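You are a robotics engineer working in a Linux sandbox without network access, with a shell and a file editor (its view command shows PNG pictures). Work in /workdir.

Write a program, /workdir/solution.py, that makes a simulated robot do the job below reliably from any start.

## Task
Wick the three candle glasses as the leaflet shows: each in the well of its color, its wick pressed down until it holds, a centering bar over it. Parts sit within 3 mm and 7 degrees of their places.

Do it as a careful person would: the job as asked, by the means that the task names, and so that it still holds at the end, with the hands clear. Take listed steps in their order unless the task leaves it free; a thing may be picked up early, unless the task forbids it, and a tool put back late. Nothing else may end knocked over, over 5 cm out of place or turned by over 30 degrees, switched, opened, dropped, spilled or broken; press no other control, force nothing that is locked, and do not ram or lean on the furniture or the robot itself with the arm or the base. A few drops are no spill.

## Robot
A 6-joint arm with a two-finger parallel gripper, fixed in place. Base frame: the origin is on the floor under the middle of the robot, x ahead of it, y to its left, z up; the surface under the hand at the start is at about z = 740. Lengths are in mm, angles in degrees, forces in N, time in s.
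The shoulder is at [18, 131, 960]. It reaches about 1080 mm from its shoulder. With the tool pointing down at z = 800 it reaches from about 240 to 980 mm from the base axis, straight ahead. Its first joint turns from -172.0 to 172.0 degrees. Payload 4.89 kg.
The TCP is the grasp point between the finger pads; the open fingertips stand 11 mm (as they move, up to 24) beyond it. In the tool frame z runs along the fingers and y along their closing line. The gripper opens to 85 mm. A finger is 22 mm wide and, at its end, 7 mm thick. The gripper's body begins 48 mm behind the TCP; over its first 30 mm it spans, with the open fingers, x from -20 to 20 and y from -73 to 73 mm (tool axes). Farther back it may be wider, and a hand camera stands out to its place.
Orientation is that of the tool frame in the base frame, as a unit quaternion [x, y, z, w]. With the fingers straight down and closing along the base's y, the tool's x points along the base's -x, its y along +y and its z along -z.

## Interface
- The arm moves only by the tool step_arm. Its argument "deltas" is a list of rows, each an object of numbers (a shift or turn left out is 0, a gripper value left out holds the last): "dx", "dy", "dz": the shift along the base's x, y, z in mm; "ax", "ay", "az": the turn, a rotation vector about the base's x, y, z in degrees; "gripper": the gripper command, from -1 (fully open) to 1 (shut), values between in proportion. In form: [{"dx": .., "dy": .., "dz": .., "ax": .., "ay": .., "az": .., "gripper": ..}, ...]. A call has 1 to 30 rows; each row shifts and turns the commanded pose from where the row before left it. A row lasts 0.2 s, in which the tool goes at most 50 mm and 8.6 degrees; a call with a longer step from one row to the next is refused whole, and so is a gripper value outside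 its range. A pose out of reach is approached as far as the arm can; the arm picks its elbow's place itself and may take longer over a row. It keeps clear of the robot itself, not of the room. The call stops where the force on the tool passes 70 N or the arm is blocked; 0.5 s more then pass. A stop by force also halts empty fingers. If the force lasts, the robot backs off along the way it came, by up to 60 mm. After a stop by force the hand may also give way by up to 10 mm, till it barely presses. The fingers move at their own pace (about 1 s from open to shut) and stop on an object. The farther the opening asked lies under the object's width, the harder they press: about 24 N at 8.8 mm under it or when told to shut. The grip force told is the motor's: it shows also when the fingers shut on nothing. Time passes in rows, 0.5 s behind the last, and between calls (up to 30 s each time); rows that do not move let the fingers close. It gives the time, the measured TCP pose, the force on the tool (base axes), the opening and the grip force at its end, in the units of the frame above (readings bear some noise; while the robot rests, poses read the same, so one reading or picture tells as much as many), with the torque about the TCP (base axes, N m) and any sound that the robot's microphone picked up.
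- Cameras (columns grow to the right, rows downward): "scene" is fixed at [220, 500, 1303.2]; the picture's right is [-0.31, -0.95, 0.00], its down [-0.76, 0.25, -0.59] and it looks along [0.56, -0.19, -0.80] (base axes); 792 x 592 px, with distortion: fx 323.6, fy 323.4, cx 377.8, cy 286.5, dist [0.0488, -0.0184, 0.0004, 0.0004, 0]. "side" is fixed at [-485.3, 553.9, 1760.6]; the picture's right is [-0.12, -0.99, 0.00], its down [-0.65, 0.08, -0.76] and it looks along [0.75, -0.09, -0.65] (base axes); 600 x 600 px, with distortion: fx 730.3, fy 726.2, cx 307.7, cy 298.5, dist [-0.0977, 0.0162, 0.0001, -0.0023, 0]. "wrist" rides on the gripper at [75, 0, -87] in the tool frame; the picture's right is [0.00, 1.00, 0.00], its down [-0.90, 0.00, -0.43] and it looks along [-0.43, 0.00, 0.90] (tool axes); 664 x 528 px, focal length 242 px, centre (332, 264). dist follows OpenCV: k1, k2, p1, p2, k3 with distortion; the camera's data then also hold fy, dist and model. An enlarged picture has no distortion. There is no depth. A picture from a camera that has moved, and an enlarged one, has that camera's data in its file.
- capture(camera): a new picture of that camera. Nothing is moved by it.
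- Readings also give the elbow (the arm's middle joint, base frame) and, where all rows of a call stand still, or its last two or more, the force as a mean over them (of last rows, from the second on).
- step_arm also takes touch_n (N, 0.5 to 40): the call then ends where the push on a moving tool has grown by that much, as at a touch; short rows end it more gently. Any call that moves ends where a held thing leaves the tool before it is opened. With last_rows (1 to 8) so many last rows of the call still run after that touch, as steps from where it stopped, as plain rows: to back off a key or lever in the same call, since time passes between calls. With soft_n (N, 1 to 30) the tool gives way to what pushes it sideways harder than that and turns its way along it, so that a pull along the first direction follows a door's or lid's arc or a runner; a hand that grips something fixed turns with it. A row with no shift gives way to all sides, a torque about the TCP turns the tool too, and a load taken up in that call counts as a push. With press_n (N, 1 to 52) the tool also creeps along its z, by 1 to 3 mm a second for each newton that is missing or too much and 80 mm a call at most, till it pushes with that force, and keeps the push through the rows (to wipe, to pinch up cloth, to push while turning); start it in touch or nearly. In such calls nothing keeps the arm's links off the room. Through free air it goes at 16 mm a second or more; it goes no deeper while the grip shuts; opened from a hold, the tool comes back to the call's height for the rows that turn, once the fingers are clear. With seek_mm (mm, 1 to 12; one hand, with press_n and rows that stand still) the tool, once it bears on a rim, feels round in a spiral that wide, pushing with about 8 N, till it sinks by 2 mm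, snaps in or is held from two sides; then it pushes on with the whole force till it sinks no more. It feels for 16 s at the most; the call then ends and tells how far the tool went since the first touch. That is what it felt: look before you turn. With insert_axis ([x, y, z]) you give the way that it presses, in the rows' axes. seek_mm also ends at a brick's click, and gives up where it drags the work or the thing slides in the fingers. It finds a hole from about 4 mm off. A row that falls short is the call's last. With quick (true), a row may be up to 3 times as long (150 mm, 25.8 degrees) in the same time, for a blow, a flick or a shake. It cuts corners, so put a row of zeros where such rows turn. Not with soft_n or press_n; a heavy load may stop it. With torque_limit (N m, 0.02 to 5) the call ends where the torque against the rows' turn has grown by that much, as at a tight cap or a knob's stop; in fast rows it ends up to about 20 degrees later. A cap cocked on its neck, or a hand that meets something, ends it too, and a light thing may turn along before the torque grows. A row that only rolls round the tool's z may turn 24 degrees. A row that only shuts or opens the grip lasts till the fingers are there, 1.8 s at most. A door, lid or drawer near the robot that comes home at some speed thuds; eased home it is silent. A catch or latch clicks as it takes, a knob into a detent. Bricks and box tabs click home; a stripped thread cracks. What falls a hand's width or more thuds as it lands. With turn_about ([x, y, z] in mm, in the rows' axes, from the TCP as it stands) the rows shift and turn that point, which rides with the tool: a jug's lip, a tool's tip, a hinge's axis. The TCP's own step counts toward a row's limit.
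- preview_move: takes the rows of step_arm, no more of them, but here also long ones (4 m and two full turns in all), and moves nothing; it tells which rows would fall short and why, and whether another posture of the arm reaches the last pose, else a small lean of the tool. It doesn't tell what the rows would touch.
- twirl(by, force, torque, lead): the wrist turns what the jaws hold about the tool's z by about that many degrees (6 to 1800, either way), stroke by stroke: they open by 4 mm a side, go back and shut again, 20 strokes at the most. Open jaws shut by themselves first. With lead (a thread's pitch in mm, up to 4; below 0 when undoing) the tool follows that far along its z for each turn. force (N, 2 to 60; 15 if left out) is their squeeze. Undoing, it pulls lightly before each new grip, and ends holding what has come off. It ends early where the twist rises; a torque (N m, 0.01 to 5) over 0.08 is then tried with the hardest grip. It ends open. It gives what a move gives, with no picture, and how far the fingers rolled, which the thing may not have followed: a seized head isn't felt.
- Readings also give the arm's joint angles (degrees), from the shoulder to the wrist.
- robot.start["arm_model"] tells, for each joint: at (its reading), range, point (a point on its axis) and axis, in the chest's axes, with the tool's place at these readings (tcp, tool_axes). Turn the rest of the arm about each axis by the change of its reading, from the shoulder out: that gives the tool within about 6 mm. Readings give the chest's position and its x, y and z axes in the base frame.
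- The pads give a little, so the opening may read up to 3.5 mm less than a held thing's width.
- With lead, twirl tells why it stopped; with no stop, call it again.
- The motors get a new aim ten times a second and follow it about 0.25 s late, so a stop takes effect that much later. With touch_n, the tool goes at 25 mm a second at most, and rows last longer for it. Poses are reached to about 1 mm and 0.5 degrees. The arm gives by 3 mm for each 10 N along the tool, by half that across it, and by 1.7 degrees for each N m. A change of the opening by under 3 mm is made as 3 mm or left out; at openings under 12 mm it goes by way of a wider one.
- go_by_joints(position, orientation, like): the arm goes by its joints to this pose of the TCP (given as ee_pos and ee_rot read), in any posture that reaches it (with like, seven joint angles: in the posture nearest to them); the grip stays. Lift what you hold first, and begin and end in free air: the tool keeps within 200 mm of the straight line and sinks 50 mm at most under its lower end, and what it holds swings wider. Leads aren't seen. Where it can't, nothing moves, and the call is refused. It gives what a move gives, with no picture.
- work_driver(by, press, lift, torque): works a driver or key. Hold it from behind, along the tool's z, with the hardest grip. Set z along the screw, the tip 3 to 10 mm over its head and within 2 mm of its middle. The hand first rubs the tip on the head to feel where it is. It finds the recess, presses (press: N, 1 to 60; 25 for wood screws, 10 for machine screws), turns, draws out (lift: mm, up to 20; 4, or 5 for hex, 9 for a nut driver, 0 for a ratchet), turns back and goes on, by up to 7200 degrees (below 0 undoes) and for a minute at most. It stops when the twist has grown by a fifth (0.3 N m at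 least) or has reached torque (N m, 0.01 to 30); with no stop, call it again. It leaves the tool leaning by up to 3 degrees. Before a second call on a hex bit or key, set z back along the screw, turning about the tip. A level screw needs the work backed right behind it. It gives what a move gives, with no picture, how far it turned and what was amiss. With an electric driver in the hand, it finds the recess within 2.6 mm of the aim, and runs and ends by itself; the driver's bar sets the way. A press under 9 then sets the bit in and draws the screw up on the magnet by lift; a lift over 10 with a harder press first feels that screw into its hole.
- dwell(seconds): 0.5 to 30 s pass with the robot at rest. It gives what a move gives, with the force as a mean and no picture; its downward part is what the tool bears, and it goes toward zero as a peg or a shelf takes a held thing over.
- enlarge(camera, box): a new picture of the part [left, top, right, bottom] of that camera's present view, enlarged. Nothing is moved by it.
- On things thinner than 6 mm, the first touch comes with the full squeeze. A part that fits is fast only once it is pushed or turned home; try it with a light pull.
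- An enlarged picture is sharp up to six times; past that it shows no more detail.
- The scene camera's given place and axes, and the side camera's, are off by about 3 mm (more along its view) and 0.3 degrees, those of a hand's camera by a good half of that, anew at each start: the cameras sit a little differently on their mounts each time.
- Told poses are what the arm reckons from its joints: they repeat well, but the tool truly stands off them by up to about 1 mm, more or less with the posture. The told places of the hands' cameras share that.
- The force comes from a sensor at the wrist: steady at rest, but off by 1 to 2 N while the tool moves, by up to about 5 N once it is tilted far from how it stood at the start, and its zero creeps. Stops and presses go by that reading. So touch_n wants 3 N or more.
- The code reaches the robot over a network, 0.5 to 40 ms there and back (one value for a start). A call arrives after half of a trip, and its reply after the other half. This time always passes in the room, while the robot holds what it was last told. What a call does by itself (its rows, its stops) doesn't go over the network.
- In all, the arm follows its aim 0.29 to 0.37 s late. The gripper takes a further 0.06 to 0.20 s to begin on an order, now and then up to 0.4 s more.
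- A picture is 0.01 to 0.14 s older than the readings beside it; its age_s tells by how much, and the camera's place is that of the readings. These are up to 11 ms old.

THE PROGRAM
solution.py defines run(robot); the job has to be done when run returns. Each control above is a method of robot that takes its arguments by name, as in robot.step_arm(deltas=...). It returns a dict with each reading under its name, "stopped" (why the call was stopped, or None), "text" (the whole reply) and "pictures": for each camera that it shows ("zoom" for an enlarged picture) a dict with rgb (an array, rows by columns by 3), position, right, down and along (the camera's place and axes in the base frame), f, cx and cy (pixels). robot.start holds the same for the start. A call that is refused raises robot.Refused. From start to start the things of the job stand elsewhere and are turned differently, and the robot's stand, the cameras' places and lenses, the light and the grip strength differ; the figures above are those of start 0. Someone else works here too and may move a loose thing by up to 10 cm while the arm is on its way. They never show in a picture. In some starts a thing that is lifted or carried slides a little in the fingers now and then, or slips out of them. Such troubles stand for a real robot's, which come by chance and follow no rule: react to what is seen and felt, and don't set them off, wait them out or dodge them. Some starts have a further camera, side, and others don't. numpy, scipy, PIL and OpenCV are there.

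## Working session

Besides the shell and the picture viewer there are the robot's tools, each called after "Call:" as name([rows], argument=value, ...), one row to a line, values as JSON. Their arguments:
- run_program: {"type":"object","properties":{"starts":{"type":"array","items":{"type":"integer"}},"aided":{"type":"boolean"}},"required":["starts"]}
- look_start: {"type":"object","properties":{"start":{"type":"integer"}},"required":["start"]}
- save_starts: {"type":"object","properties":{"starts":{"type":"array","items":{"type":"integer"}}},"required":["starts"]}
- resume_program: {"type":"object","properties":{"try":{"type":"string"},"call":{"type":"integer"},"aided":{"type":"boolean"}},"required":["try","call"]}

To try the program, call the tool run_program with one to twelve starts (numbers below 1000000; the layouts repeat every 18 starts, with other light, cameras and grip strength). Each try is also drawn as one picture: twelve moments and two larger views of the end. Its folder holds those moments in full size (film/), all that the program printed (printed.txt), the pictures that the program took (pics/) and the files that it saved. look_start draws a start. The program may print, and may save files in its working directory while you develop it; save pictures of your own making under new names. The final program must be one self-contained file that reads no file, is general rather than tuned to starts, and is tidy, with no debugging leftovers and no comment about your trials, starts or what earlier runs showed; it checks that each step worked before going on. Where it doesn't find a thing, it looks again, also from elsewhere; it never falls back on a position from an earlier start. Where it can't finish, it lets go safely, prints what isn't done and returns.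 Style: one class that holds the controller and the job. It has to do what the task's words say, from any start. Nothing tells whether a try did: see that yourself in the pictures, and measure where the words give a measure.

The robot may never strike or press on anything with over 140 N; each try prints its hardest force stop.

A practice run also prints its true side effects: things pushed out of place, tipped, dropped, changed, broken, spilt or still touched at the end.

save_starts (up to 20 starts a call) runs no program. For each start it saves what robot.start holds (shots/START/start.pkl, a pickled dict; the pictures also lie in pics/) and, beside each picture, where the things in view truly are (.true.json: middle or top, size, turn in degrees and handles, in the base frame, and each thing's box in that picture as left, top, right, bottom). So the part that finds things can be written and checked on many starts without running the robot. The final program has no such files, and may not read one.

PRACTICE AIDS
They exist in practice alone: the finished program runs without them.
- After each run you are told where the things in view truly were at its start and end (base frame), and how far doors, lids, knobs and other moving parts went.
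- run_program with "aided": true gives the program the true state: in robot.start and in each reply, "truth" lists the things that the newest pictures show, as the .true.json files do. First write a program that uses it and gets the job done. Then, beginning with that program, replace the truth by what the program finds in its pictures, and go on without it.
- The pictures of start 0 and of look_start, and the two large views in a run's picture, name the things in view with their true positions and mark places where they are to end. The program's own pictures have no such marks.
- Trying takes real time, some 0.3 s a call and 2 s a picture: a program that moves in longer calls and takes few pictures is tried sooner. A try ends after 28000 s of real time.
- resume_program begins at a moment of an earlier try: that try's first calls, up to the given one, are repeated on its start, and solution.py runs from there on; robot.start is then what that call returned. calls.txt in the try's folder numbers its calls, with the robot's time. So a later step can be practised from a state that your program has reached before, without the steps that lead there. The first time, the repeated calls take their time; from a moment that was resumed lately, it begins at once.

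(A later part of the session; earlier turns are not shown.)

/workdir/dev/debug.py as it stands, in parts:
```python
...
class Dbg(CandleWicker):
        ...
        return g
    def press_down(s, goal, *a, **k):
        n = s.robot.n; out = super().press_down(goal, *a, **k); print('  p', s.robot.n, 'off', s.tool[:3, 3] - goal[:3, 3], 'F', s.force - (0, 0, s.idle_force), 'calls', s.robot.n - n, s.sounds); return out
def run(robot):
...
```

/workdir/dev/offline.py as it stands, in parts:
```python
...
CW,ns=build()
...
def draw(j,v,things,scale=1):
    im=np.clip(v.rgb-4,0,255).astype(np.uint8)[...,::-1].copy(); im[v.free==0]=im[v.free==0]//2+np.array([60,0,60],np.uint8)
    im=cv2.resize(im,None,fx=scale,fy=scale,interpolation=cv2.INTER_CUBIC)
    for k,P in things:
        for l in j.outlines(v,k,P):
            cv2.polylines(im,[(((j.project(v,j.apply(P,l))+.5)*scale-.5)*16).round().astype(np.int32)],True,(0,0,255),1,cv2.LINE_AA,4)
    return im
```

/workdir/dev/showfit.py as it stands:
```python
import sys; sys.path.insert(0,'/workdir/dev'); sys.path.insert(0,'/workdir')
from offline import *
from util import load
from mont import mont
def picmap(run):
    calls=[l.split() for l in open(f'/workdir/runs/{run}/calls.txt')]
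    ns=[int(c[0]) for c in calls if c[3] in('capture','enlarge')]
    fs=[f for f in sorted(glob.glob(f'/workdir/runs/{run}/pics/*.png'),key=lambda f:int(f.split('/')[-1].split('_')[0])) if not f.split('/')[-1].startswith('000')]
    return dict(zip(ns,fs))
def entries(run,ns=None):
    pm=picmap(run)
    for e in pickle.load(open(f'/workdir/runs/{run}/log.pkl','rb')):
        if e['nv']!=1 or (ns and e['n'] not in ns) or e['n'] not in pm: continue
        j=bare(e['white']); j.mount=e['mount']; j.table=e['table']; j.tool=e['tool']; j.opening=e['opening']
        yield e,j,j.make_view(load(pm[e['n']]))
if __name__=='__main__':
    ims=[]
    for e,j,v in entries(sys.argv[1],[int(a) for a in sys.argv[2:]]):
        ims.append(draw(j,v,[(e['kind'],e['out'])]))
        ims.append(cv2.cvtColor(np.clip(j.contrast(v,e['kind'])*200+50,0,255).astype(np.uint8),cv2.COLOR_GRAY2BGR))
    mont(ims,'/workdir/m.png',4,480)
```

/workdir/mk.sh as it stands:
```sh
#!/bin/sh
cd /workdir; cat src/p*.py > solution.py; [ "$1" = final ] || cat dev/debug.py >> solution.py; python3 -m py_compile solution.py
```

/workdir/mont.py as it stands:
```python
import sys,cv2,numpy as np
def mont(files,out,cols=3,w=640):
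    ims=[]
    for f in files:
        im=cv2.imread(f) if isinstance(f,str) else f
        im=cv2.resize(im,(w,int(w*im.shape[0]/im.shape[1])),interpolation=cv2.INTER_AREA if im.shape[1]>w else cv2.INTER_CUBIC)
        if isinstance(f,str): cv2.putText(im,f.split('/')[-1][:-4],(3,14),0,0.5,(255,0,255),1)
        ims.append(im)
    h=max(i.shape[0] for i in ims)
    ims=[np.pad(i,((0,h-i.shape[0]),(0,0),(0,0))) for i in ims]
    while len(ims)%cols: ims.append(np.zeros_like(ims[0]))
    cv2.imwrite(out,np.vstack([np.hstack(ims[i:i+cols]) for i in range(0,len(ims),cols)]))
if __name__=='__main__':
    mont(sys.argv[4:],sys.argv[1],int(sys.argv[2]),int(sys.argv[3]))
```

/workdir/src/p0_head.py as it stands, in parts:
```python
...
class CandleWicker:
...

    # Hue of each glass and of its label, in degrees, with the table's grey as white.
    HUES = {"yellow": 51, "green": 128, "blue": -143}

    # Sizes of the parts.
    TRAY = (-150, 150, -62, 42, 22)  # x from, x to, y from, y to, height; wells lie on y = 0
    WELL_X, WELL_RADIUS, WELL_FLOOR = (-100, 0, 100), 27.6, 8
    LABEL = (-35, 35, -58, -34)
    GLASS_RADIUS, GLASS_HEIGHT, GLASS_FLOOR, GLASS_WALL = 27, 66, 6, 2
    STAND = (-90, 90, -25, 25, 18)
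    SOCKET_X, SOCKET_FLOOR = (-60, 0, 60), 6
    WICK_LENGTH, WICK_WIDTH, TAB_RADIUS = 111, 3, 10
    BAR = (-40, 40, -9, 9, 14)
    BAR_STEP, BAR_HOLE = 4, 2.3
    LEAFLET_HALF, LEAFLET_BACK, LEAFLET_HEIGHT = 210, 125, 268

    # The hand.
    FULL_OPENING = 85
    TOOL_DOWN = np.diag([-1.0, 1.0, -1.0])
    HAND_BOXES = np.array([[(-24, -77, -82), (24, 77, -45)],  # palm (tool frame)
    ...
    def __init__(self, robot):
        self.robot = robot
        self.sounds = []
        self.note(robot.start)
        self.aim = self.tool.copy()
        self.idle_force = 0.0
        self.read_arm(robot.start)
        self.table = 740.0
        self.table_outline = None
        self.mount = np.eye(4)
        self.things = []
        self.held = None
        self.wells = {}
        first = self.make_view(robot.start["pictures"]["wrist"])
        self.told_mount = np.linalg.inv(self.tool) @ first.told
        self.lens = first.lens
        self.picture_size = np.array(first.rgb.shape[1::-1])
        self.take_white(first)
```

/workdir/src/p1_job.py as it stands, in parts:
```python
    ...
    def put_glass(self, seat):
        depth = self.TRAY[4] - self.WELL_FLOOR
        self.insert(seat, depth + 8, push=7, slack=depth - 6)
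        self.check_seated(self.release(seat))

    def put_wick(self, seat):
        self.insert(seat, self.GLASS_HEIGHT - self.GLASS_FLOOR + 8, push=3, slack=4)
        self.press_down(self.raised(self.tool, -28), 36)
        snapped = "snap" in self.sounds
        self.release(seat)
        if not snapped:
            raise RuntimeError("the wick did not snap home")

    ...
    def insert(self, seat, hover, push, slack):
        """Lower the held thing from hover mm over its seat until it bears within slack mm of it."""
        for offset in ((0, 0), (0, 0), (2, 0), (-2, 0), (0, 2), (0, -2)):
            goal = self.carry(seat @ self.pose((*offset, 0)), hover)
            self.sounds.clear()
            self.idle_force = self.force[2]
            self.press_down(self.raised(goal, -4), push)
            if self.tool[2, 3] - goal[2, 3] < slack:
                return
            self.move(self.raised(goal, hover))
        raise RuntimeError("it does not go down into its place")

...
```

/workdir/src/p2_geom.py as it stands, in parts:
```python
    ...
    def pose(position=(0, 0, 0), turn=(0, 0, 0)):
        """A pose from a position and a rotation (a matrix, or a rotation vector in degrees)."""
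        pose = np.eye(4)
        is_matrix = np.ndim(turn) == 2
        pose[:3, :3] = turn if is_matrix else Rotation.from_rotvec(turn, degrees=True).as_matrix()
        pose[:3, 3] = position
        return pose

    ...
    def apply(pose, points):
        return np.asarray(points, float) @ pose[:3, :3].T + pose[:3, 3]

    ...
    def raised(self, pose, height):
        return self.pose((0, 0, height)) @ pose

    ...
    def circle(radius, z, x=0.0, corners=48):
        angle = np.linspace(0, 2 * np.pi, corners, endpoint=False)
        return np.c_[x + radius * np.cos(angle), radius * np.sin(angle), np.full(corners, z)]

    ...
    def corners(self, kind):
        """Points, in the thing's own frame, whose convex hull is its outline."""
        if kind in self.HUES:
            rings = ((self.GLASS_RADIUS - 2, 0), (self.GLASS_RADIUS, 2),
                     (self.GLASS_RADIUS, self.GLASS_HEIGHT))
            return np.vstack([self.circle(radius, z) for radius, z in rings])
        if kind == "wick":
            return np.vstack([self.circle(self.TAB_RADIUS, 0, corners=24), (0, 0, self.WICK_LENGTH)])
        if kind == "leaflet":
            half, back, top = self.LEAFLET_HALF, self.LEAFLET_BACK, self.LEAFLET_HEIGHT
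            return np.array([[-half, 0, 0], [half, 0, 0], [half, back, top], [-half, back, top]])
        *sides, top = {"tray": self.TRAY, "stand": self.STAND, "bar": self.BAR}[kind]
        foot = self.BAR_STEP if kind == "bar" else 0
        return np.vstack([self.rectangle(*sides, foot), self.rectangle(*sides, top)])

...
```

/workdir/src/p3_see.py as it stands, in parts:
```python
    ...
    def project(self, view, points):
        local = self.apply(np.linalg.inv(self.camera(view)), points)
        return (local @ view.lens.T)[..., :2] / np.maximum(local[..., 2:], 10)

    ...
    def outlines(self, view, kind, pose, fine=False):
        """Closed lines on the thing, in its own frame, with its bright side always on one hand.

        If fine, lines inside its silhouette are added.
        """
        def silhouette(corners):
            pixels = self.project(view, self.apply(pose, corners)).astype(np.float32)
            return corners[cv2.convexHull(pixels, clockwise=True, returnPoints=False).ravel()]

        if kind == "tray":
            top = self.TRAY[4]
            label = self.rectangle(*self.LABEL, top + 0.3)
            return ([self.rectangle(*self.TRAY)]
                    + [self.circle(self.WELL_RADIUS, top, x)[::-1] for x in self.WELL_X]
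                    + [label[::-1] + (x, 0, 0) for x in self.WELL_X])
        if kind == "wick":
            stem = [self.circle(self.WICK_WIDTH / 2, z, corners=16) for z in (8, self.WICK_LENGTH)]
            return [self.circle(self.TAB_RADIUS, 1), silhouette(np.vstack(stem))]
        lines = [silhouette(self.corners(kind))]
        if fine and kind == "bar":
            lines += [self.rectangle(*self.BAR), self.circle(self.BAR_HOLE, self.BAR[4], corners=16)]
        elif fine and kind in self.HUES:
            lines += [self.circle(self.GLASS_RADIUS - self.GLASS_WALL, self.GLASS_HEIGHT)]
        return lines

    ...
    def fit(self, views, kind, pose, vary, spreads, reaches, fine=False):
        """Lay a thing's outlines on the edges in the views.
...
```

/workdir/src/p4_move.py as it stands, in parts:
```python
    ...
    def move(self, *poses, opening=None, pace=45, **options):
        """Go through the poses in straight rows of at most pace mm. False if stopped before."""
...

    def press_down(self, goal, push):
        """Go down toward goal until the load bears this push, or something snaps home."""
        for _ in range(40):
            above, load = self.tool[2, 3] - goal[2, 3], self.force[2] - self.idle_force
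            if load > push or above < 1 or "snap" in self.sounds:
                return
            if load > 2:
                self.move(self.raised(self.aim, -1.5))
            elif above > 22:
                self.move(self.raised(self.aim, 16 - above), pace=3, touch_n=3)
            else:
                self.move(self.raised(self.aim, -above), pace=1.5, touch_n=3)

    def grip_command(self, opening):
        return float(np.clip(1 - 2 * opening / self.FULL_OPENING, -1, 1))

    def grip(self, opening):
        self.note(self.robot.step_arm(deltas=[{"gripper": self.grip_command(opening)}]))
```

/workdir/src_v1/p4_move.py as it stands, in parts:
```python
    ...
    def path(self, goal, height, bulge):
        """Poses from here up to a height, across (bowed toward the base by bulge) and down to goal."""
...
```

```bash
cd /workdir && ls runs | tail -5 && sed -n 1,60p runs/012_start1/log.txt | cut -c1-200
```

```text
011_start1
012_start1
012_start2
012_start4
012_start8
  f 21 tray 10 q 0.99 [551.6 551.  739.5] moved [ 0.6 -2.  -0.5] 
mount [-1.3 -0.5 -2.2] table 739.50
map [('tray', [552, 551]), ('leaflet', [704, 650]), ('stand', [819, 340]), ('yellow', [336, 736]), ('green', [400, 847]), ('blue', [581, 633]), ('bar', [726, 513]), ('bar', [604, 286]), ('bar', [453, 
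G 24 t 54.0 yellow [337.  736.  739.5] lean 0 roll -0 open 74
  f 26 yellow 3 q 0.94 [337.1 736.  739.5] moved [-0.  -0.1  0. ] est-true [ 0.1 -1.  -0.5] tilt 0 yaw -48.0
  h 36 yellow sc 0.21 at [338. 737. 769.] moved [ 0.9  0.7 -0.7] 0.3 deg est-true [-0.1 -0.4 -1.1] tilt 0 yaw -48.0 w 54.3 gf 39.6
  h 38 yellow sc 0.18 at [481. 623. 769.] moved [ 0.3  0.3 -0.6] 0.4 deg est-true [ 1.   0.2 -2.3] tilt 0 yaw -62.0 w 54.3 gf 39.2
  . 42 ['stopped in row 7: the force on the tool changed by as much as was aske'] [480.0, 621.5, 803.5] 54.3 [-0.4, -0.2, 0.5]
  . 43 ['stopped in row 4: the force on the tool changed by as much as was aske'] [480.1, 621.5, 803.4] 54.3 [0.3, 0.0, 0.3]
  . 44 ['stopped in row 3: the force on the tool changed by as much as was aske'] [480.1, 621.6, 803.4] 54.3 [0.0, 0.2, 0.4]
  . 45 ['stopped in row 4: the force on the tool changed by as much as was aske'] [480.2, 621.7, 803.3] 54.3 [0.6, 0.8, 0.1]
  . 46 ['stopped in row 3: the force on the tool changed by as much as was aske'] [480.2, 621.7, 803.3] 54.3 [0.4, 0.2, 0.7]
  . 47 ['stopped in row 3: the force on the tool changed by as much as was aske'] [480.2, 621.7, 803.2] 54.3 [0.4, 0.1, 0.6]
  . 48 ['stopped in row 3: the force on the tool changed by as much as was aske'] [480.2, 621.7, 803.2] 54.3 [0.1, 0.2, 0.5]
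  . 49 ['stopped in row 3: the force on the tool changed by as much as was aske'] [480.2, 621.7, 803.2] 54.3 [0.2, 0.1, 0.8]
  . 50 ['stopped in row 3: the force on the tool changed by as much as was aske'] [480.3, 621.7, 803.1] 54.3 [0.5, 0.5, 0.8]
  . 51 ['stopped in row 3: the force on the tool changed by as much as was aske'] [480.1, 621.6, 803.2] 54.3 [0.5, -0.2, 0.1]
  . 52 ['stopped in row 3: the force on the tool changed by as much as was aske'] [480.2, 621.6, 803.2] 54.3 [0.2, 0.0, 0.2]
  . 53 ['stopped in row 3: the force on the tool changed by as much as was aske'] [480.2, 621.7, 803.1] 54.3 [0.5, 0.2, 0.4]
  . 54 ['stopped in row 3: the force on the tool changed by as much as was aske'] [480.2, 621.6, 803.2] 54.3 [0.4, 0.2, 0.0]
  . 55 ['stopped in row 3: the force on the tool changed by as much as was aske'] [480.2, 621.7, 803.2] 54.3 [0.8, 0.5, 0.3]
  . 56 ['stopped in row 3: the force on the tool changed by as much as was aske'] [480.2, 621.6, 803.2] 54.3 [0.5, 0.4, 0.1]
  . 57 ['stopped in row 3: the force on the tool changed by as much as was aske'] [480.2, 621.6, 803.2] 54.3 [0.3, 0.2, -0.5]
  . 58 ['stopped in row 3: the force on the tool changed by as much as was aske'] [480.2, 621.7, 803.2] 54.3 [0.4, 0.3, -0.1]
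  . 59 ['stopped in row 3: the force on the tool changed by as much as was aske'] [480.2, 621.6, 803.2] 54.3 [0.7, -0.1, -0.1]
  . 60 ['stopped in row 3: the force on the tool changed by as much as was aske'] [480.2, 621.6, 803.2] 54.3 [0.7, 0.2, -0.2]
  . 61 ['stopped in row 3: the force on the tool changed by as much as was aske'] [480.2, 621.7, 803.1] 54.3 [0.8, 0.5, 0.6]
  . 62 ['stopped in row 3: the force on the tool changed by as much as was aske'] [480.2, 621.6, 803.2] 54.3 [0.7, 0.4, 0.5]
  . 63 ['stopped in row 3: the force on the tool changed by as much as was aske'] [480.2, 621.7, 803.1] 54.3 [0.5, 0.2, 0.8]
  . 64 ['stopped in row 3: the force on the tool changed by as much as was aske'] [480.2, 621.6, 803.2] 54.3 [1.0, 0.2, 0.1]
  . 65 ['stopped in row 3: the force on the tool changed by as much as was aske'] [480.2, 621.7, 803.1] 54.3 [0.9, 0.2, 0.6]
  . 66 ['stopped in row 3: the force on the tool changed by as much as was aske'] [480.2, 621.7, 803.1] 54.3 [0.8, 0.1, 0.2]
  . 67 ['stopped in row 3: the force on the tool changed by as much as was aske'] [480.2, 621.6, 803.2] 54.3 [0.2, -0.1, 0.0]
  . 68 ['stopped in row 3: the force on the tool changed by as much as was aske'] [480.2, 621.7, 803.1] 54.3 [0.6, -0.1, 0.7]
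  . 69 ['stopped in row 3: the force on the tool changed by as much as was aske'] [480.2, 621.6, 803.2] 54.3 [0.8, 0.2, 0.4]
  . 70 ['stopped in row 3: the force on the tool changed by as much as was aske'] [480.2, 621.7, 803.1] 54.3 [0.4, 0.1, 0.4]
  . 71 ['stopped in row 3: the force on the tool changed by as much as was aske'] [480.2, 621.6, 803.2] 54.3 [0.8, 0.2, -0.1]
  . 72 ['stopped in row 3: the force on the tool changed by as much as was aske'] [480.1, 621.6, 803.2] 54.3 [0.2, -0.1, 0.6]
  . 73 ['stopped in row 3: the force on the tool changed by as much as was aske'] [480.2, 621.6, 803.2] 54.3 [0.1, -0.1, 0.4]
  . 74 ['stopped in row 3: the force on the tool changed by as much as was aske'] [480.2, 621.6, 803.2] 54.3 [-0.1, -0.2, 0.3]
  . 75 ['stopped in row 3: the force on the tool changed by as much as was aske'] [480.2, 621.6, 803.1] 54.3 [0.4, 0.0, 0.2]
  . 76 ['stopped in row 3: the force on the tool changed by as much as was aske'] [480.2, 621.6, 803.1] 54.3 [0.3, 0.2, 0.4]
  . 77 ['stopped in row 3: the force on the tool changed by as much as was aske'] [480.2, 621.6, 803.1] 54.3 [0.4, -0.1, 0.2]
  . 78 ['stopped in row 3: the force on the tool changed by as much as was aske'] [480.2, 621.6, 803.2] 54.3 [1.1, 0.5, 0.1]
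  . 79 ['stopped in row 3: the force on the tool changed by as much as was aske'] [480.2, 621.6, 803.1] 54.3 [0.7, 0.1, 0.3]
  . 80 ['stopped in row 3: the force on the tool changed by as much as was aske'] [480.2, 621.6, 803.1] 54.3 [0.6, 0.2, 0.5]
  p 80 off [ 0.5  0.6 10.3] F [0.6 0.2 1.6] calls 40 []
    T 84 yellow glass [481.0, 622.0, 781.0] tilt 0 yaw -63.0
  f 84 yellow 4 q 0.74 [481.2 622.2 745.8] moved [ 0.5  0.7 -1.7] est-true [ 0.2  0.2 -2.2] tilt 0 yaw -63.0
G 86 t 141.5 green [401.1 847.4 739.5] lean 5 roll -0 open 74
  f 88 green 3 q 0.99 [401.  847.6 739.5] moved [0.  0.1 0. ] est-true [-0.  -0.4 -0.5] tilt 0 yaw -152.0
  h 94 green sc 0.23 at [402. 848. 770.] moved [0.9 0.7 0.3] 0.9 deg est-true [-0.3 -0.3  0.5] tilt 0 yaw -152.0 w 53.5 gf 38.7
  h 97 green sc 0.21 at [533. 697. 811.] moved [-0.   0.6 -2.2] 0.6 deg est-true [ 0.3 -0.6 -0.8] tilt 0 yaw -141.0 w 53.5 gf 39.1
  h 99 green sc 0.21 at [551. 551. 768.] moved [-0.3 -0.2  0.4] 0.0 deg est-true [-0.4 -0.2 -0.1] tilt 1 yaw -133.0 w 53.5 gf 38.2
  . 102 ['stopped in row 11: the force on the tool changed by as much as was ask'] [550.9, 550.9, 797.7] 53.5 [0.2, -0.4, -0.3]
  . 103 ['stopped in row 3: the force on the tool changed by as much as was aske'] [550.9, 550.9, 797.7] 53.5 [0.3, -0.1, 0.4]
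  . 104 ['stopped in row 4: the force on the tool changed by as much as was aske'] [550.9, 550.9, 797.7] 53.5 [0.1, -0.3, 0.4]
  . 105 ['stopped in row 3: the force on the tool changed by as much as was aske'] [550.9, 550.9, 797.7] 53.5 [0.2, -0.2, -0.1]
  . 106 ['stopped in row 3: the force on the tool changed by as much as was aske'] [550.9, 550.9, 797.7] 53.5 [0.0, -0.2, 0.1]
  . 107 ['stopped in row 3: the force on the tool changed by as much as was aske'] [550.9, 550.9, 797.7] 53.5 [0.2, -0.5, 0.3]
```

```bash
cd /workdir && sed -n 1,42p runs/012_start8/log.txt | cut -c1-200
```

```text
  f 21 tray 10 q 0.98 [551.5 480.6 739.3] moved [-1.7  4.5 -0.7] 
mount [2.  1.2 4.2] table 739.27
map [('tray', [552, 481]), ('leaflet', [714, 521]), ('stand', [787, 245]), ('yellow', [405, 483]), ('green', [412, 657]), ('blue', [315, 339]), ('bar', [954, 350]), ('bar', [688, 344]), ('bar', [505, 
G 24 t 58.4 yellow [404.4 482.8 739.3] lean 0 roll 1 open 74
  f 26 yellow 3 q 0.77 [404.5 482.8 739.3] moved [1.  0.8 0. ] est-true [-0.5 -0.2 -0.7] tilt 0 yaw -23.0
  h 38 yellow sc 0.16 at [405. 484. 768.] moved [ 0.3  1.3 -1.4] 0.0 deg est-true [ 0.4  0.6 -2.3] tilt 0 yaw -24.0 w 53.4 gf 34.7
  h 40 yellow sc 0.15 at [481. 551. 769.] moved [-0.  -0.5 -0.1] 0.2 deg est-true [ 1.3 -0.  -2.6] tilt 0 yaw -33.0 w 53.4 gf 35.6
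  . 46 ['stopped in row 7: the force on the tool changed by as much as was aske'] [481.6, 551.0, 803.2] 53.4 [-0.2, 0.1, 0.3]
  . 47 ['stopped in row 3: the force on the tool changed by as much as was aske'] [481.6, 551.0, 803.3] 53.4 [-0.2, 0.4, 0.7]
  p 49 off [ 0.6  0.2 10.4] F [-0.5  0.3  7.8] calls 5 []
    T 53 yellow glass [481.0, 552.0, 781.0] tilt 0 yaw -26.0
  f 53 yellow 4 q 0.71 [481.3 551.9 745.5] moved [ 0.4  0.5 -1.8] est-true [ 0.3 -0.1 -2.5] tilt 0 yaw -26.0
G 55 t 106.0 green [411.1 657.8 739.3] lean 0 roll 2 open 74
    T 57 green glass [498.0, 659.0, 773.0] tilt 0 yaw 51.0
  f 57 green 3 q 0.00 [411.1 657.8 739.3] moved [0. 0. 0.] est-true [-86.9  -1.2  -0.7] tilt 0 yaw 51.0
green glass: it is not where it was
G 61 t 113.6 green [498.1 658.7 739.3] lean 0 roll -3 open 74
  f 63 green 3 q 0.85 [498.3 658.7 739.3] moved [ 0.1 -0.1  0. ] est-true [ 0.3 -0.3 -0.7] tilt 0 yaw 51.0
  h 75 green sc 0.18 at [499. 660. 770.] moved [-0.1  0.8  0. ] 0.6 deg est-true [ 0.7  0.2 -0.1] tilt 0 yaw 51.0 w 54.2 gf 34.7
  h 78 green sc 0.18 at [552. 480. 770.] moved [-0.4 -0.4  0.8] 0.3 deg est-true [-0.1 -0.6 -0. ] tilt 1 yaw 58.0 w 54.2 gf 35.2
  . 81 ['stopped in row 5: the force on the tool changed by as much as was aske'] [552.1, 480.1, 803.0] 54.2 [-0.1, -0.3, -0.1]
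  . 82 ['stopped in row 3: the force on the tool changed by as much as was aske'] [552.1, 480.1, 803.0] 54.2 [0.2, -0.1, 0.1]
  . 83 ['stopped in row 3: the force on the tool changed by as much as was aske'] [552.1, 480.1, 803.0] 54.2 [0.1, 0.3, -0.1]
  . 84 ['stopped in row 3: the force on the tool changed by as much as was aske'] [552.1, 480.1, 803.0] 54.2 [0.2, 0.2, 0.1]
  . 85 ['stopped in row 3: the force on the tool changed by as much as was aske'] [552.1, 480.1, 803.0] 54.2 [0.1, -0.1, -0.2]
  . 86 ['stopped in row 3: the force on the tool changed by as much as was aske'] [552.1, 480.1, 803.0] 54.2 [0.2, 0.0, 0.1]
  . 87 ['stopped in row 3: the force on the tool changed by as much as was aske'] [552.1, 480.1, 803.0] 54.2 [0.2, -0.1, 0.0]
  . 88 ['stopped in row 3: the force on the tool changed by as much as was aske'] [552.1, 480.1, 803.0] 54.2 [0.2, 0.1, 0.0]
  . 89 ['stopped in row 3: the force on the tool changed by as much as was aske'] [552.1, 480.1, 803.0] 54.2 [0.1, 0.0, 0.1]
  . 90 ['stopped in row 3: the force on the tool changed by as much as was aske'] [552.1, 480.1, 802.9] 54.2 [0.2, 0.1, 0.2]
  . 91 ['stopped in row 3: the force on the tool changed by as much as was aske'] [552.1, 480.1, 802.9] 54.2 [0.0, 0.1, -0.1]
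  . 92 ['stopped in row 3: the force on the tool changed by as much as was aske'] [552.1, 480.1, 803.0] 54.2 [0.2, -0.2, 0.2]
  . 93 ['stopped in row 3: the force on the tool changed by as much as was aske'] [552.1, 480.1, 802.9] 54.2 [0.1, 0.0, 0.0]
  . 94 ['stopped in row 3: the force on the tool changed by as much as was aske'] [552.1, 480.1, 802.9] 54.2 [0.0, -0.1, 0.1]
  . 95 ['stopped in row 3: the force on the tool changed by as much as was aske'] [552.1, 480.1, 802.9] 54.2 [0.0, 0.1, 0.0]
  . 96 ['stopped in row 3: the force on the tool changed by as much as was aske'] [552.1, 480.1, 802.9] 54.2 [0.1, 0.1, 0.1]
  . 97 ['stopped in row 3: the force on the tool changed by as much as was aske'] [552.1, 480.1, 802.9] 54.2 [0.2, 0.0, 0.0]
  . 98 ['stopped in row 3: the force on the tool changed by as much as was aske'] [552.1, 480.1, 802.9] 54.2 [0.1, -0.4, -0.3]
  . 99 ['stopped in row 3: the force on the tool changed by as much as was aske'] [552.1, 480.1, 802.9] 54.2 [-0.1, 0.0, 0.1]
  . 100 ['stopped in row 3: the force on the tool changed by as much as was aske'] [552.1, 480.1, 802.9] 54.2 [-0.1, 0.0, 0.0]
  . 101 ['stopped in row 3: the force on the tool changed by as much as was aske'] [552.1, 480.1, 802.9] 54.2 [0.1, 0.0, 0.1]
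  . 102 ['stopped in row 3: the force on the tool changed by as much as was aske'] [552.1, 480.1, 802.9] 54.2 [0.2, -0.1, 0.2]
```

```bash
cd /workdir && grep -v "^  \. " runs/012_start8/log.txt | sed -n 17,24p | cut -c1-170; grep -v "^  \. " runs/012_start4/log.txt | grep -A12 "^G.*wick" | head -24| cut -c1-170; rm -f m.png; cat > dev/t_rim.py <<'E'
import sys; sys.path.insert(0,'/workdir/dev')
from showfit import *
ims=[]
for run,n in (('012_start1',84),('012_start1',36)):
  for e,j,v in entries(run,[n]):
    P=e['start'].copy()
    im=np.clip((v.rgb-4)*1.4,0,255).astype(np.uint8)[...,::-1].copy(); S=2
    im=cv2.resize(im,None,fx=S,fy=S,interpolation=cv2.INTER_CUBIC)
    for r,z,c in ((27,66,(0,0,255)),(25,66,(255,0,0)),(25,0,(0,255,0))):
        for p in (j.project(v,j.apply(P,j.circle(r,z,corners=36)))+.5)*S-.5: cv2.circle(im,tuple(int(round(a)) for a in p),2,c,-1)
    ims.append(im[:,150:1180]); break
mont(ims,'/workdir/m.png',2,980)
E
python3 dev/t_rim.py; ls m.png
```

```text
  h 75 green sc 0.18 at [499. 660. 770.] moved [-0.1  0.8  0. ] 0.6 deg est-true [ 0.7  0.2 -0.1] tilt 0 yaw 51.0 w 54.2 gf 34.7
  h 78 green sc 0.18 at [552. 480. 770.] moved [-0.4 -0.4  0.8] 0.3 deg est-true [-0.1 -0.6 -0. ] tilt 1 yaw 58.0 w 54.2 gf 35.2
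  p 119 off [ 0.1  0.1 12.9] F [0.3 0.1 1.4] calls 40 []
  h 122 green sc 0.17 at [552. 480. 769.] moved [ 0.6 -0.1 -0.2] 0.0 deg est-true [ 0.8 -0.7 -0.2] tilt 0 yaw 59.0 w 54.2 gf 34.5
  p 164 off [-0.3 -0.1 12.6] F [0.3 0.  1.2] calls 40 []
  h 167 green sc 0.19 at [553. 480. 770.] moved [-0.6  0.4  0.6] 0.3 deg est-true [-0.4  0.1  0.7] tilt 1 yaw 14.0 w 54.2 gf 34.7
  p 175 off [-1.   1.1 16.6] F [-4.5  0.7  8.7] calls 4 []
  h 178 green sc 0.17 at [550. 482. 769.] moved [-0.  -0.2  0. ] 0.2 deg est-true [-0.6 -0.3  0.2] tilt 1 yaw -11.0 w 54.2 gf 34.7
G 207 t 316.7 wick [527.7 381.6 746.1] lean 0 roll -4 open 23
  f 209 stand 3 q 0.98 [560.9 331.7 740.1] moved [ 0. -0.  0.] est-true [-0.1  0.7  0.1] tilt 0 yaw -56.0
  h 217 wick sc 0.36 at [526. 381. 778.] moved [-0.3 -0.4  1.3] 0.9 deg est-true [-2.1  0.5  1.1] tilt 1 yaw -56.0 w 3.2 gf 24.6
  h 220 wick sc 0.27 at [387. 615. 822.] moved [ 0.2  0.5 -0.7] 0.2 deg est-true [-0.6  0.5  1.1] tilt 1 yaw -37.0 w 3.2 gf 24.7
  h 222 wick sc 0.30 at [338. 622. 824.] moved [-0.5 -1.   2.4] 0.5 deg est-true [-2.3 -1.3  3.1] tilt 1 yaw -34.0 w 3.2 gf 24.5
  p 263 off [0.6 0.1 8.4] F [ 0.1 -0.1  1.5] calls 40 []
  h 266 wick sc 0.31 at [338. 622. 822.] moved [-0.  -0.  -0.5] 0.0 deg est-true [-2.3 -0.9  2.5] tilt 1 yaw -25.0 w 3.2 gf 24.7
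  p 287 off [ 0.2 -0.2  8. ] F [ 0.1 -0.5  4.6] calls 19 []
  ! 290 ['heard: snap'] [341.0, 624.0, 844.9] 2.9 [-2.0, -2.2, 11.6]
  p 290 off [-0.3  0.2 26.8] F [-1.3 -2.1 11.6] calls 3 ['snap']
    T 295 wick [339.0, 623.0, 810.0] tilt 0 yaw -20.0
G 295 t 458.3 wick [560.4 331.8 746.1] lean 0 roll 1 open 23
  f 297 stand 3 q 0.97 [560.6 331.5 740.1] moved [-0.  0.  0.] est-true [-0.4  0.5  0.1] tilt 0 yaw -56.0
  h 307 wick sc 0.32 at [560. 331. 778.] moved [-0.5  0.3  1.9] 1.1 deg est-true [-1.2 -0.4  1.6] tilt 0 yaw -55.0 w 3.2 gf 24.2
  h 310 wick sc 0.35 at [421. 494. 820.] moved [ 0.6 -0.5 -1.4] 0.7 deg est-true [-1.  -0.7  0.8] tilt 1 yaw -28.0 w 2.9 gf 25.1
  h 312 wick sc 0.37 at [410. 550. 823.] moved [-1.1 -0.4  2.3] 1.0 deg est-true [-1.6 -1.8  3. ] tilt 1 yaw -23.0 w 2.9 gf 24.4
  p 328 off [-0.1 -0.2  8. ] F [-0.2 -0.3  4.9] calls 13 []
  ! 331 ['heard: snap'] [411.5, 554.1, 844.4] 2.9 [-1.8, -1.9, 12.2]
  p 331 off [-0.5  0.  26.6] F [-1.6 -1.7 12.2] calls 3 ['snap']
    T 336 wick [411.0, 552.0, 810.0] tilt 0 yaw -22.0
G 336 t 534.0 wick [594.5 281.9 746.1] lean 0 roll -5 open 23
  f 338 stand 3 q 0.99 [560.5 331.3 740.1] moved [-0. -0.  0.] est-true [-0.5  0.3  0.1] tilt 0 yaw -56.0
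  h 345 wick sc 0.35 at [594. 282. 778.] moved [-0.8 -0.4  2.1] 1.0 deg est-true [-2.2 -0.5  2.2] tilt 0 yaw -55.0 w 3.2 gf 24.6
  h 347 wick sc 0.26 at [511. 428. 822.] moved [0.1 0.1 0.2] 0.1 deg est-true [-2.3 -0.1  1.8] tilt 1 yaw -38.0 w 2.9 gf 24.6
m.png
```

View /workdir/m.png

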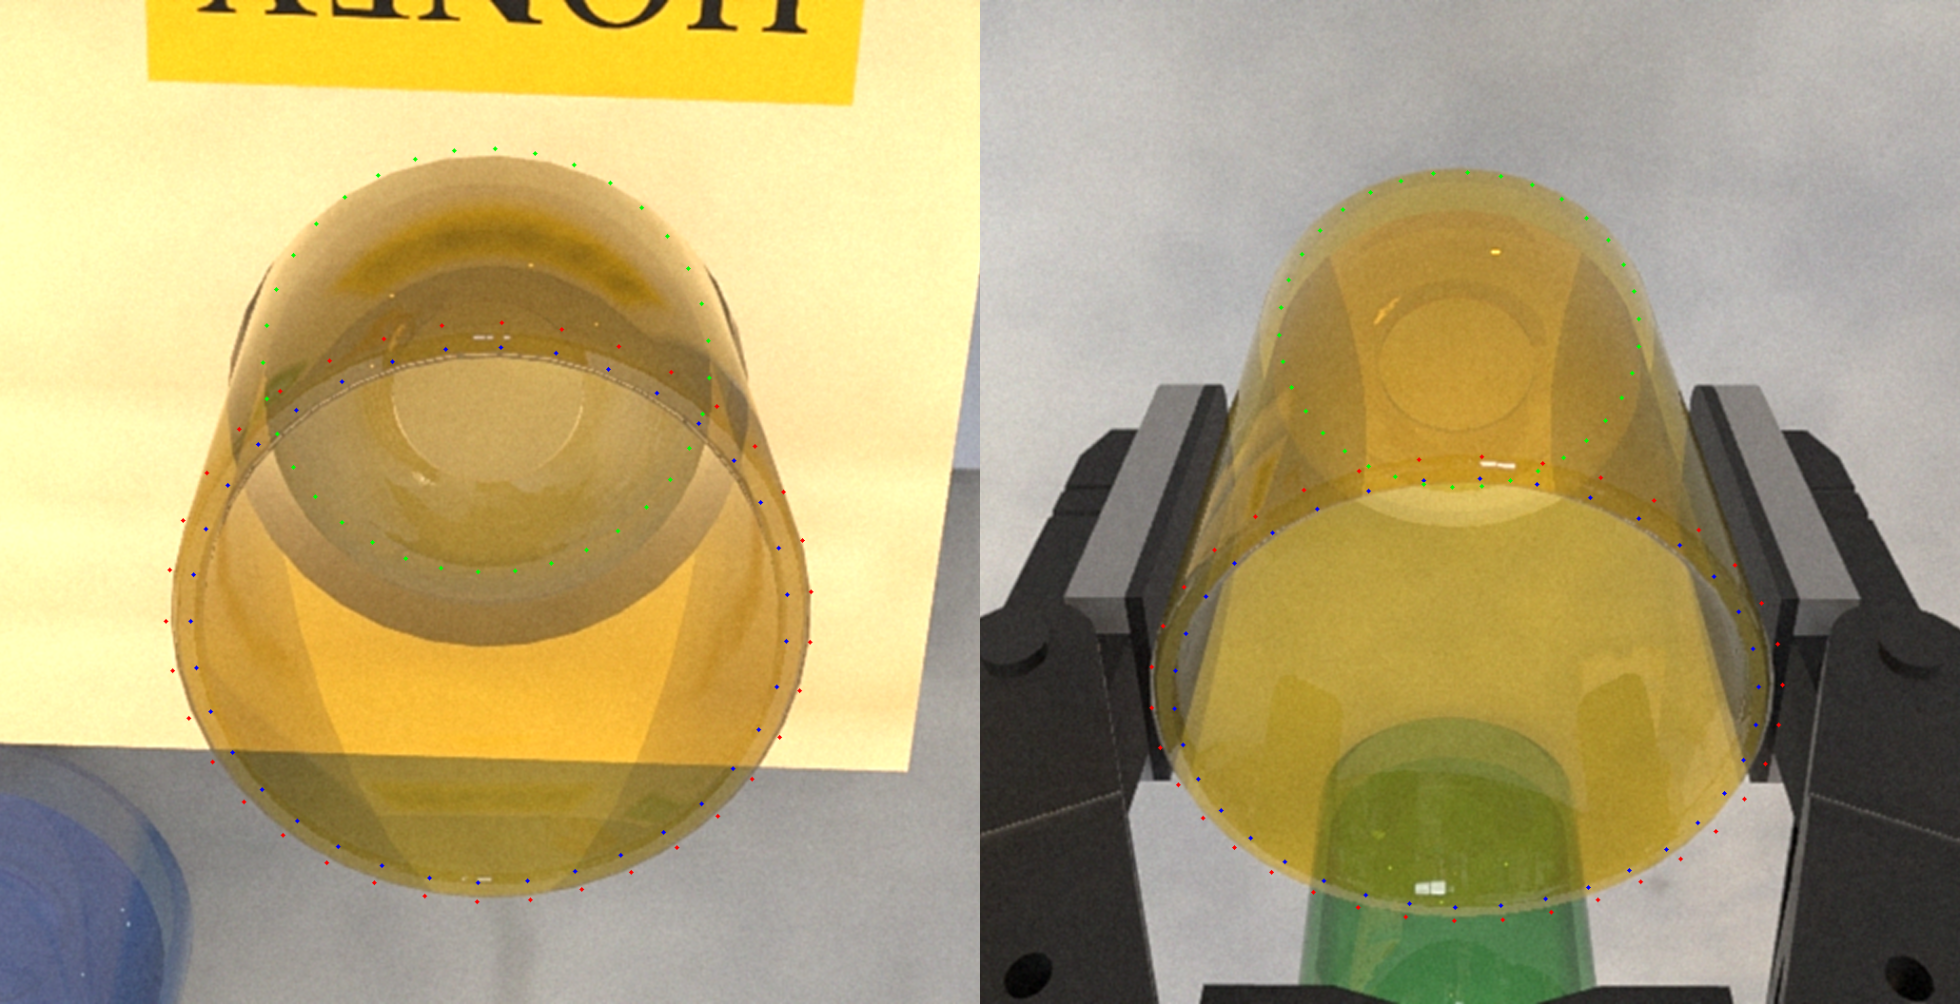

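```bash
cd /workdir && python3 - <<'E'
p='/workdir/src/p0_head.py'; s=open(p).read()
s=s.replace("GLASS_WALL = 27, 66, 6, 2","GLASS_WALL = 27, 66, 6, 2.3").replace("self.idle_force = 0.0","self.idle_force = self.force"); open(p,'w').write(s)
p='/workdir/src/p2_geom.py'; s=open(p).read()
s=s.replace("""                     (self.GLASS_RADIUS, self.GLASS_HEIGHT))""","""                     (self.GLASS_RADIUS, self.GLASS_HEIGHT - 1.2),
                     (self.GLASS_RADIUS - 1, self.GLASS_HEIGHT))"""); open(p,'w').write(s)
p='/workdir/src/p3_see.py'; s=open(p).read()
s=s.replace("self.GLASS_WALL, self.GLASS_HEIGHT)]","self.GLASS_WALL, self.GLASS_HEIGHT - 0.7)]"); open(p,'w').write(s)
p='/workdir/src/p1_job.py'; s=open(p).read()
s=s.replace("self.idle_force = self.force[2]","self.idle_force = self.force").replace("push=7, slack=depth - 6","push=8, slack=depth - 4").replace("push=3, slack=4","push=3, slack=7"); open(p,'w').write(s)
p='/workdir/src/p4_move.py'; s=open(p).read()
a=s.index("    def press_down"); b=s.index("    def grip_command")
s=s[:a]+'''    def press_down(self, goal, push):
        """Go down toward goal, giving way sideways, until the load bears this push or snaps home."""
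        free_steps = 2
        for _ in range(40):
            above, load = self.tool[2, 3] - goal[2, 3], self.force - self.idle_force
            if load[2] > push or above < 1 or "snap" in self.sounds:
                return
            free_steps = free_steps + 1 if load[2] < 2 else 0
            if free_steps < 3:
                aside = 0.1 * load[:2] * (np.linalg.norm(load[:2]) > 1.5)
                self.move(self.pose((*aside, -1.5)) @ self.aim)
            else:
                depth, pace = (above - 16, 3) if above > 26 else (above, 1.5)
                if not self.move(self.raised(self.aim, -depth), pace=pace, touch_n=3):
                    free_steps = -1

'''+s[b:]
open(p,'w').write(s)
p='/workdir/dev/debug.py'; s=open(p).read()
s=s.replace("s.force - (0, 0, s.idle_force)","s.force - s.idle_force"); open(p,'w').write(s)
E
cat > dev/t_dim.py <<'E'
import sys; sys.path.insert(0,'/workdir/dev')
from showfit import *
def go(kinds,label):
    out=[]
    for run,e,j,v in D:
        k=e['kind']
        if k not in kinds: continue
        h={'bar':7,'wick':55.5}.get(k,33)
        T=[t for t in e['truth'] if k in t['name'] and 'stand' not in t['name'] and 'leaf' not in t['name']]
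        t=min(T,key=lambda t:np.linalg.norm(j.apply(e['start'],(0,0,h))-t['centre']))
        def slide(pose,x): return j.tool@j.pose(x[:3],(0,x[3],0))@np.linalg.inv(j.tool)@pose
        P=e['start']
        for _ in range(2): P,q=j.fit([v],k,P,slide,(2,.5,2,2),(1.5,1,.7),True)
        d=j.tool[:3,:3].T@(j.apply(P,(0,0,h))-np.array(t['centre'])-(0,0,e['table']-740))
        out.append([*d,q])
    out=np.array(out); print(label,len(out),'mean',out.mean(0),'sd',out.std(0))
D=[]
for run in ('012_start1','012_start2','012_start4','012_start8'):
    c={}
    for e,j,v in entries(run):
        if e['dof']==-1 and c.setdefault(e['kind'],0)<(5 if e['kind']=='wick' else 2): c[e['kind']]+=1; D.append((run,e,j,v))
for w in (2,2.3,2.6): CW.GLASS_WALL=w; go(list(CW.HUES),w)
for r in (9.8,10,10.2,10.4): CW.TAB_RADIUS=r; go(['wick'],r)
ims=[draw(j,v,[(e['kind'],e['out'])],2)[:700,300:1000] for run,e,j,v in D if e['kind']=='wick'][::3][:6]
mont(ims,'/workdir/m.png',3,640)
E
rm -f m.png; python3 dev/t_dim.py
```

```text
2 22 mean [-0.32 -0.37  0.14  0.88] sd [0.36 0.79 0.49 0.07]
2.3 22 mean [-0.27 -0.37  0.19  0.8 ] sd [0.42 0.78 0.39 0.06]
2.6 22 mean [-0.13 -0.37  0.09  0.8 ] sd [0.44 0.78 0.45 0.05]
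9.8 15 mean [ 4.48 -0.29 -5.27  0.91] sd [1.31 1.01 1.45 0.02]
10 15 mean [ 2.31 -0.29 -2.37  0.91] sd [1.28 1.02 1.38 0.03]
10.2 15 mean [ 0.11 -0.28  0.47  0.91] sd [1.26 1.03 1.37 0.02]
10.4 15 mean [-1.81 -0.28  2.95  0.91] sd [1.09 1.04 0.98 0.04]
```

View /workdir/m.png

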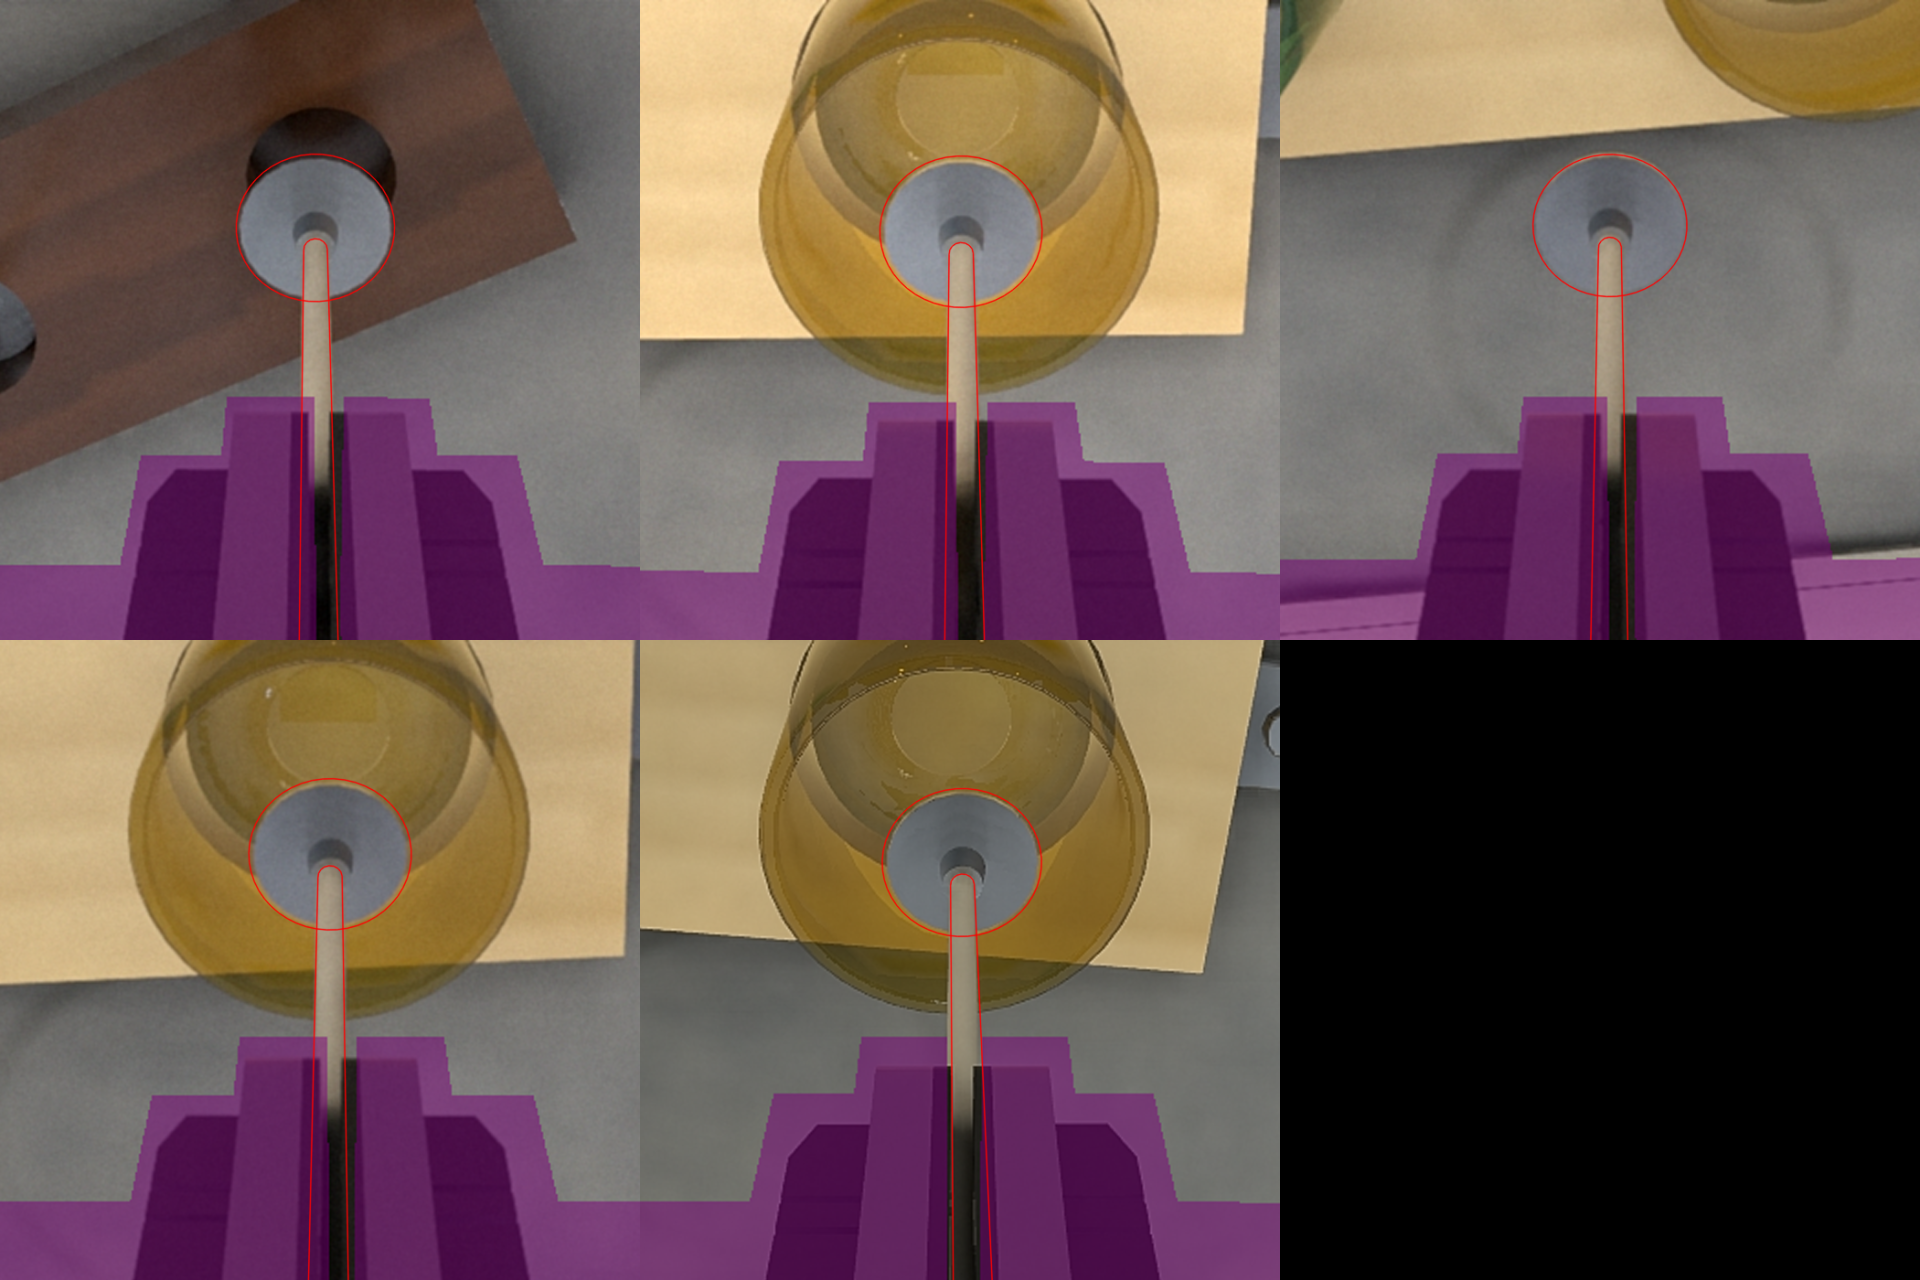

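```bash
cd /workdir && sed -i 's/GLASS_WALL = 27, 66, 6, 2.3/GLASS_WALL = 27, 66, 6, 2.1/; s/TAB_RADIUS = 111, 3, 10$/TAB_RADIUS = 111, 3, 10.2/' src/p0_head.py && ./mk.sh
```

```text
(no output)
```

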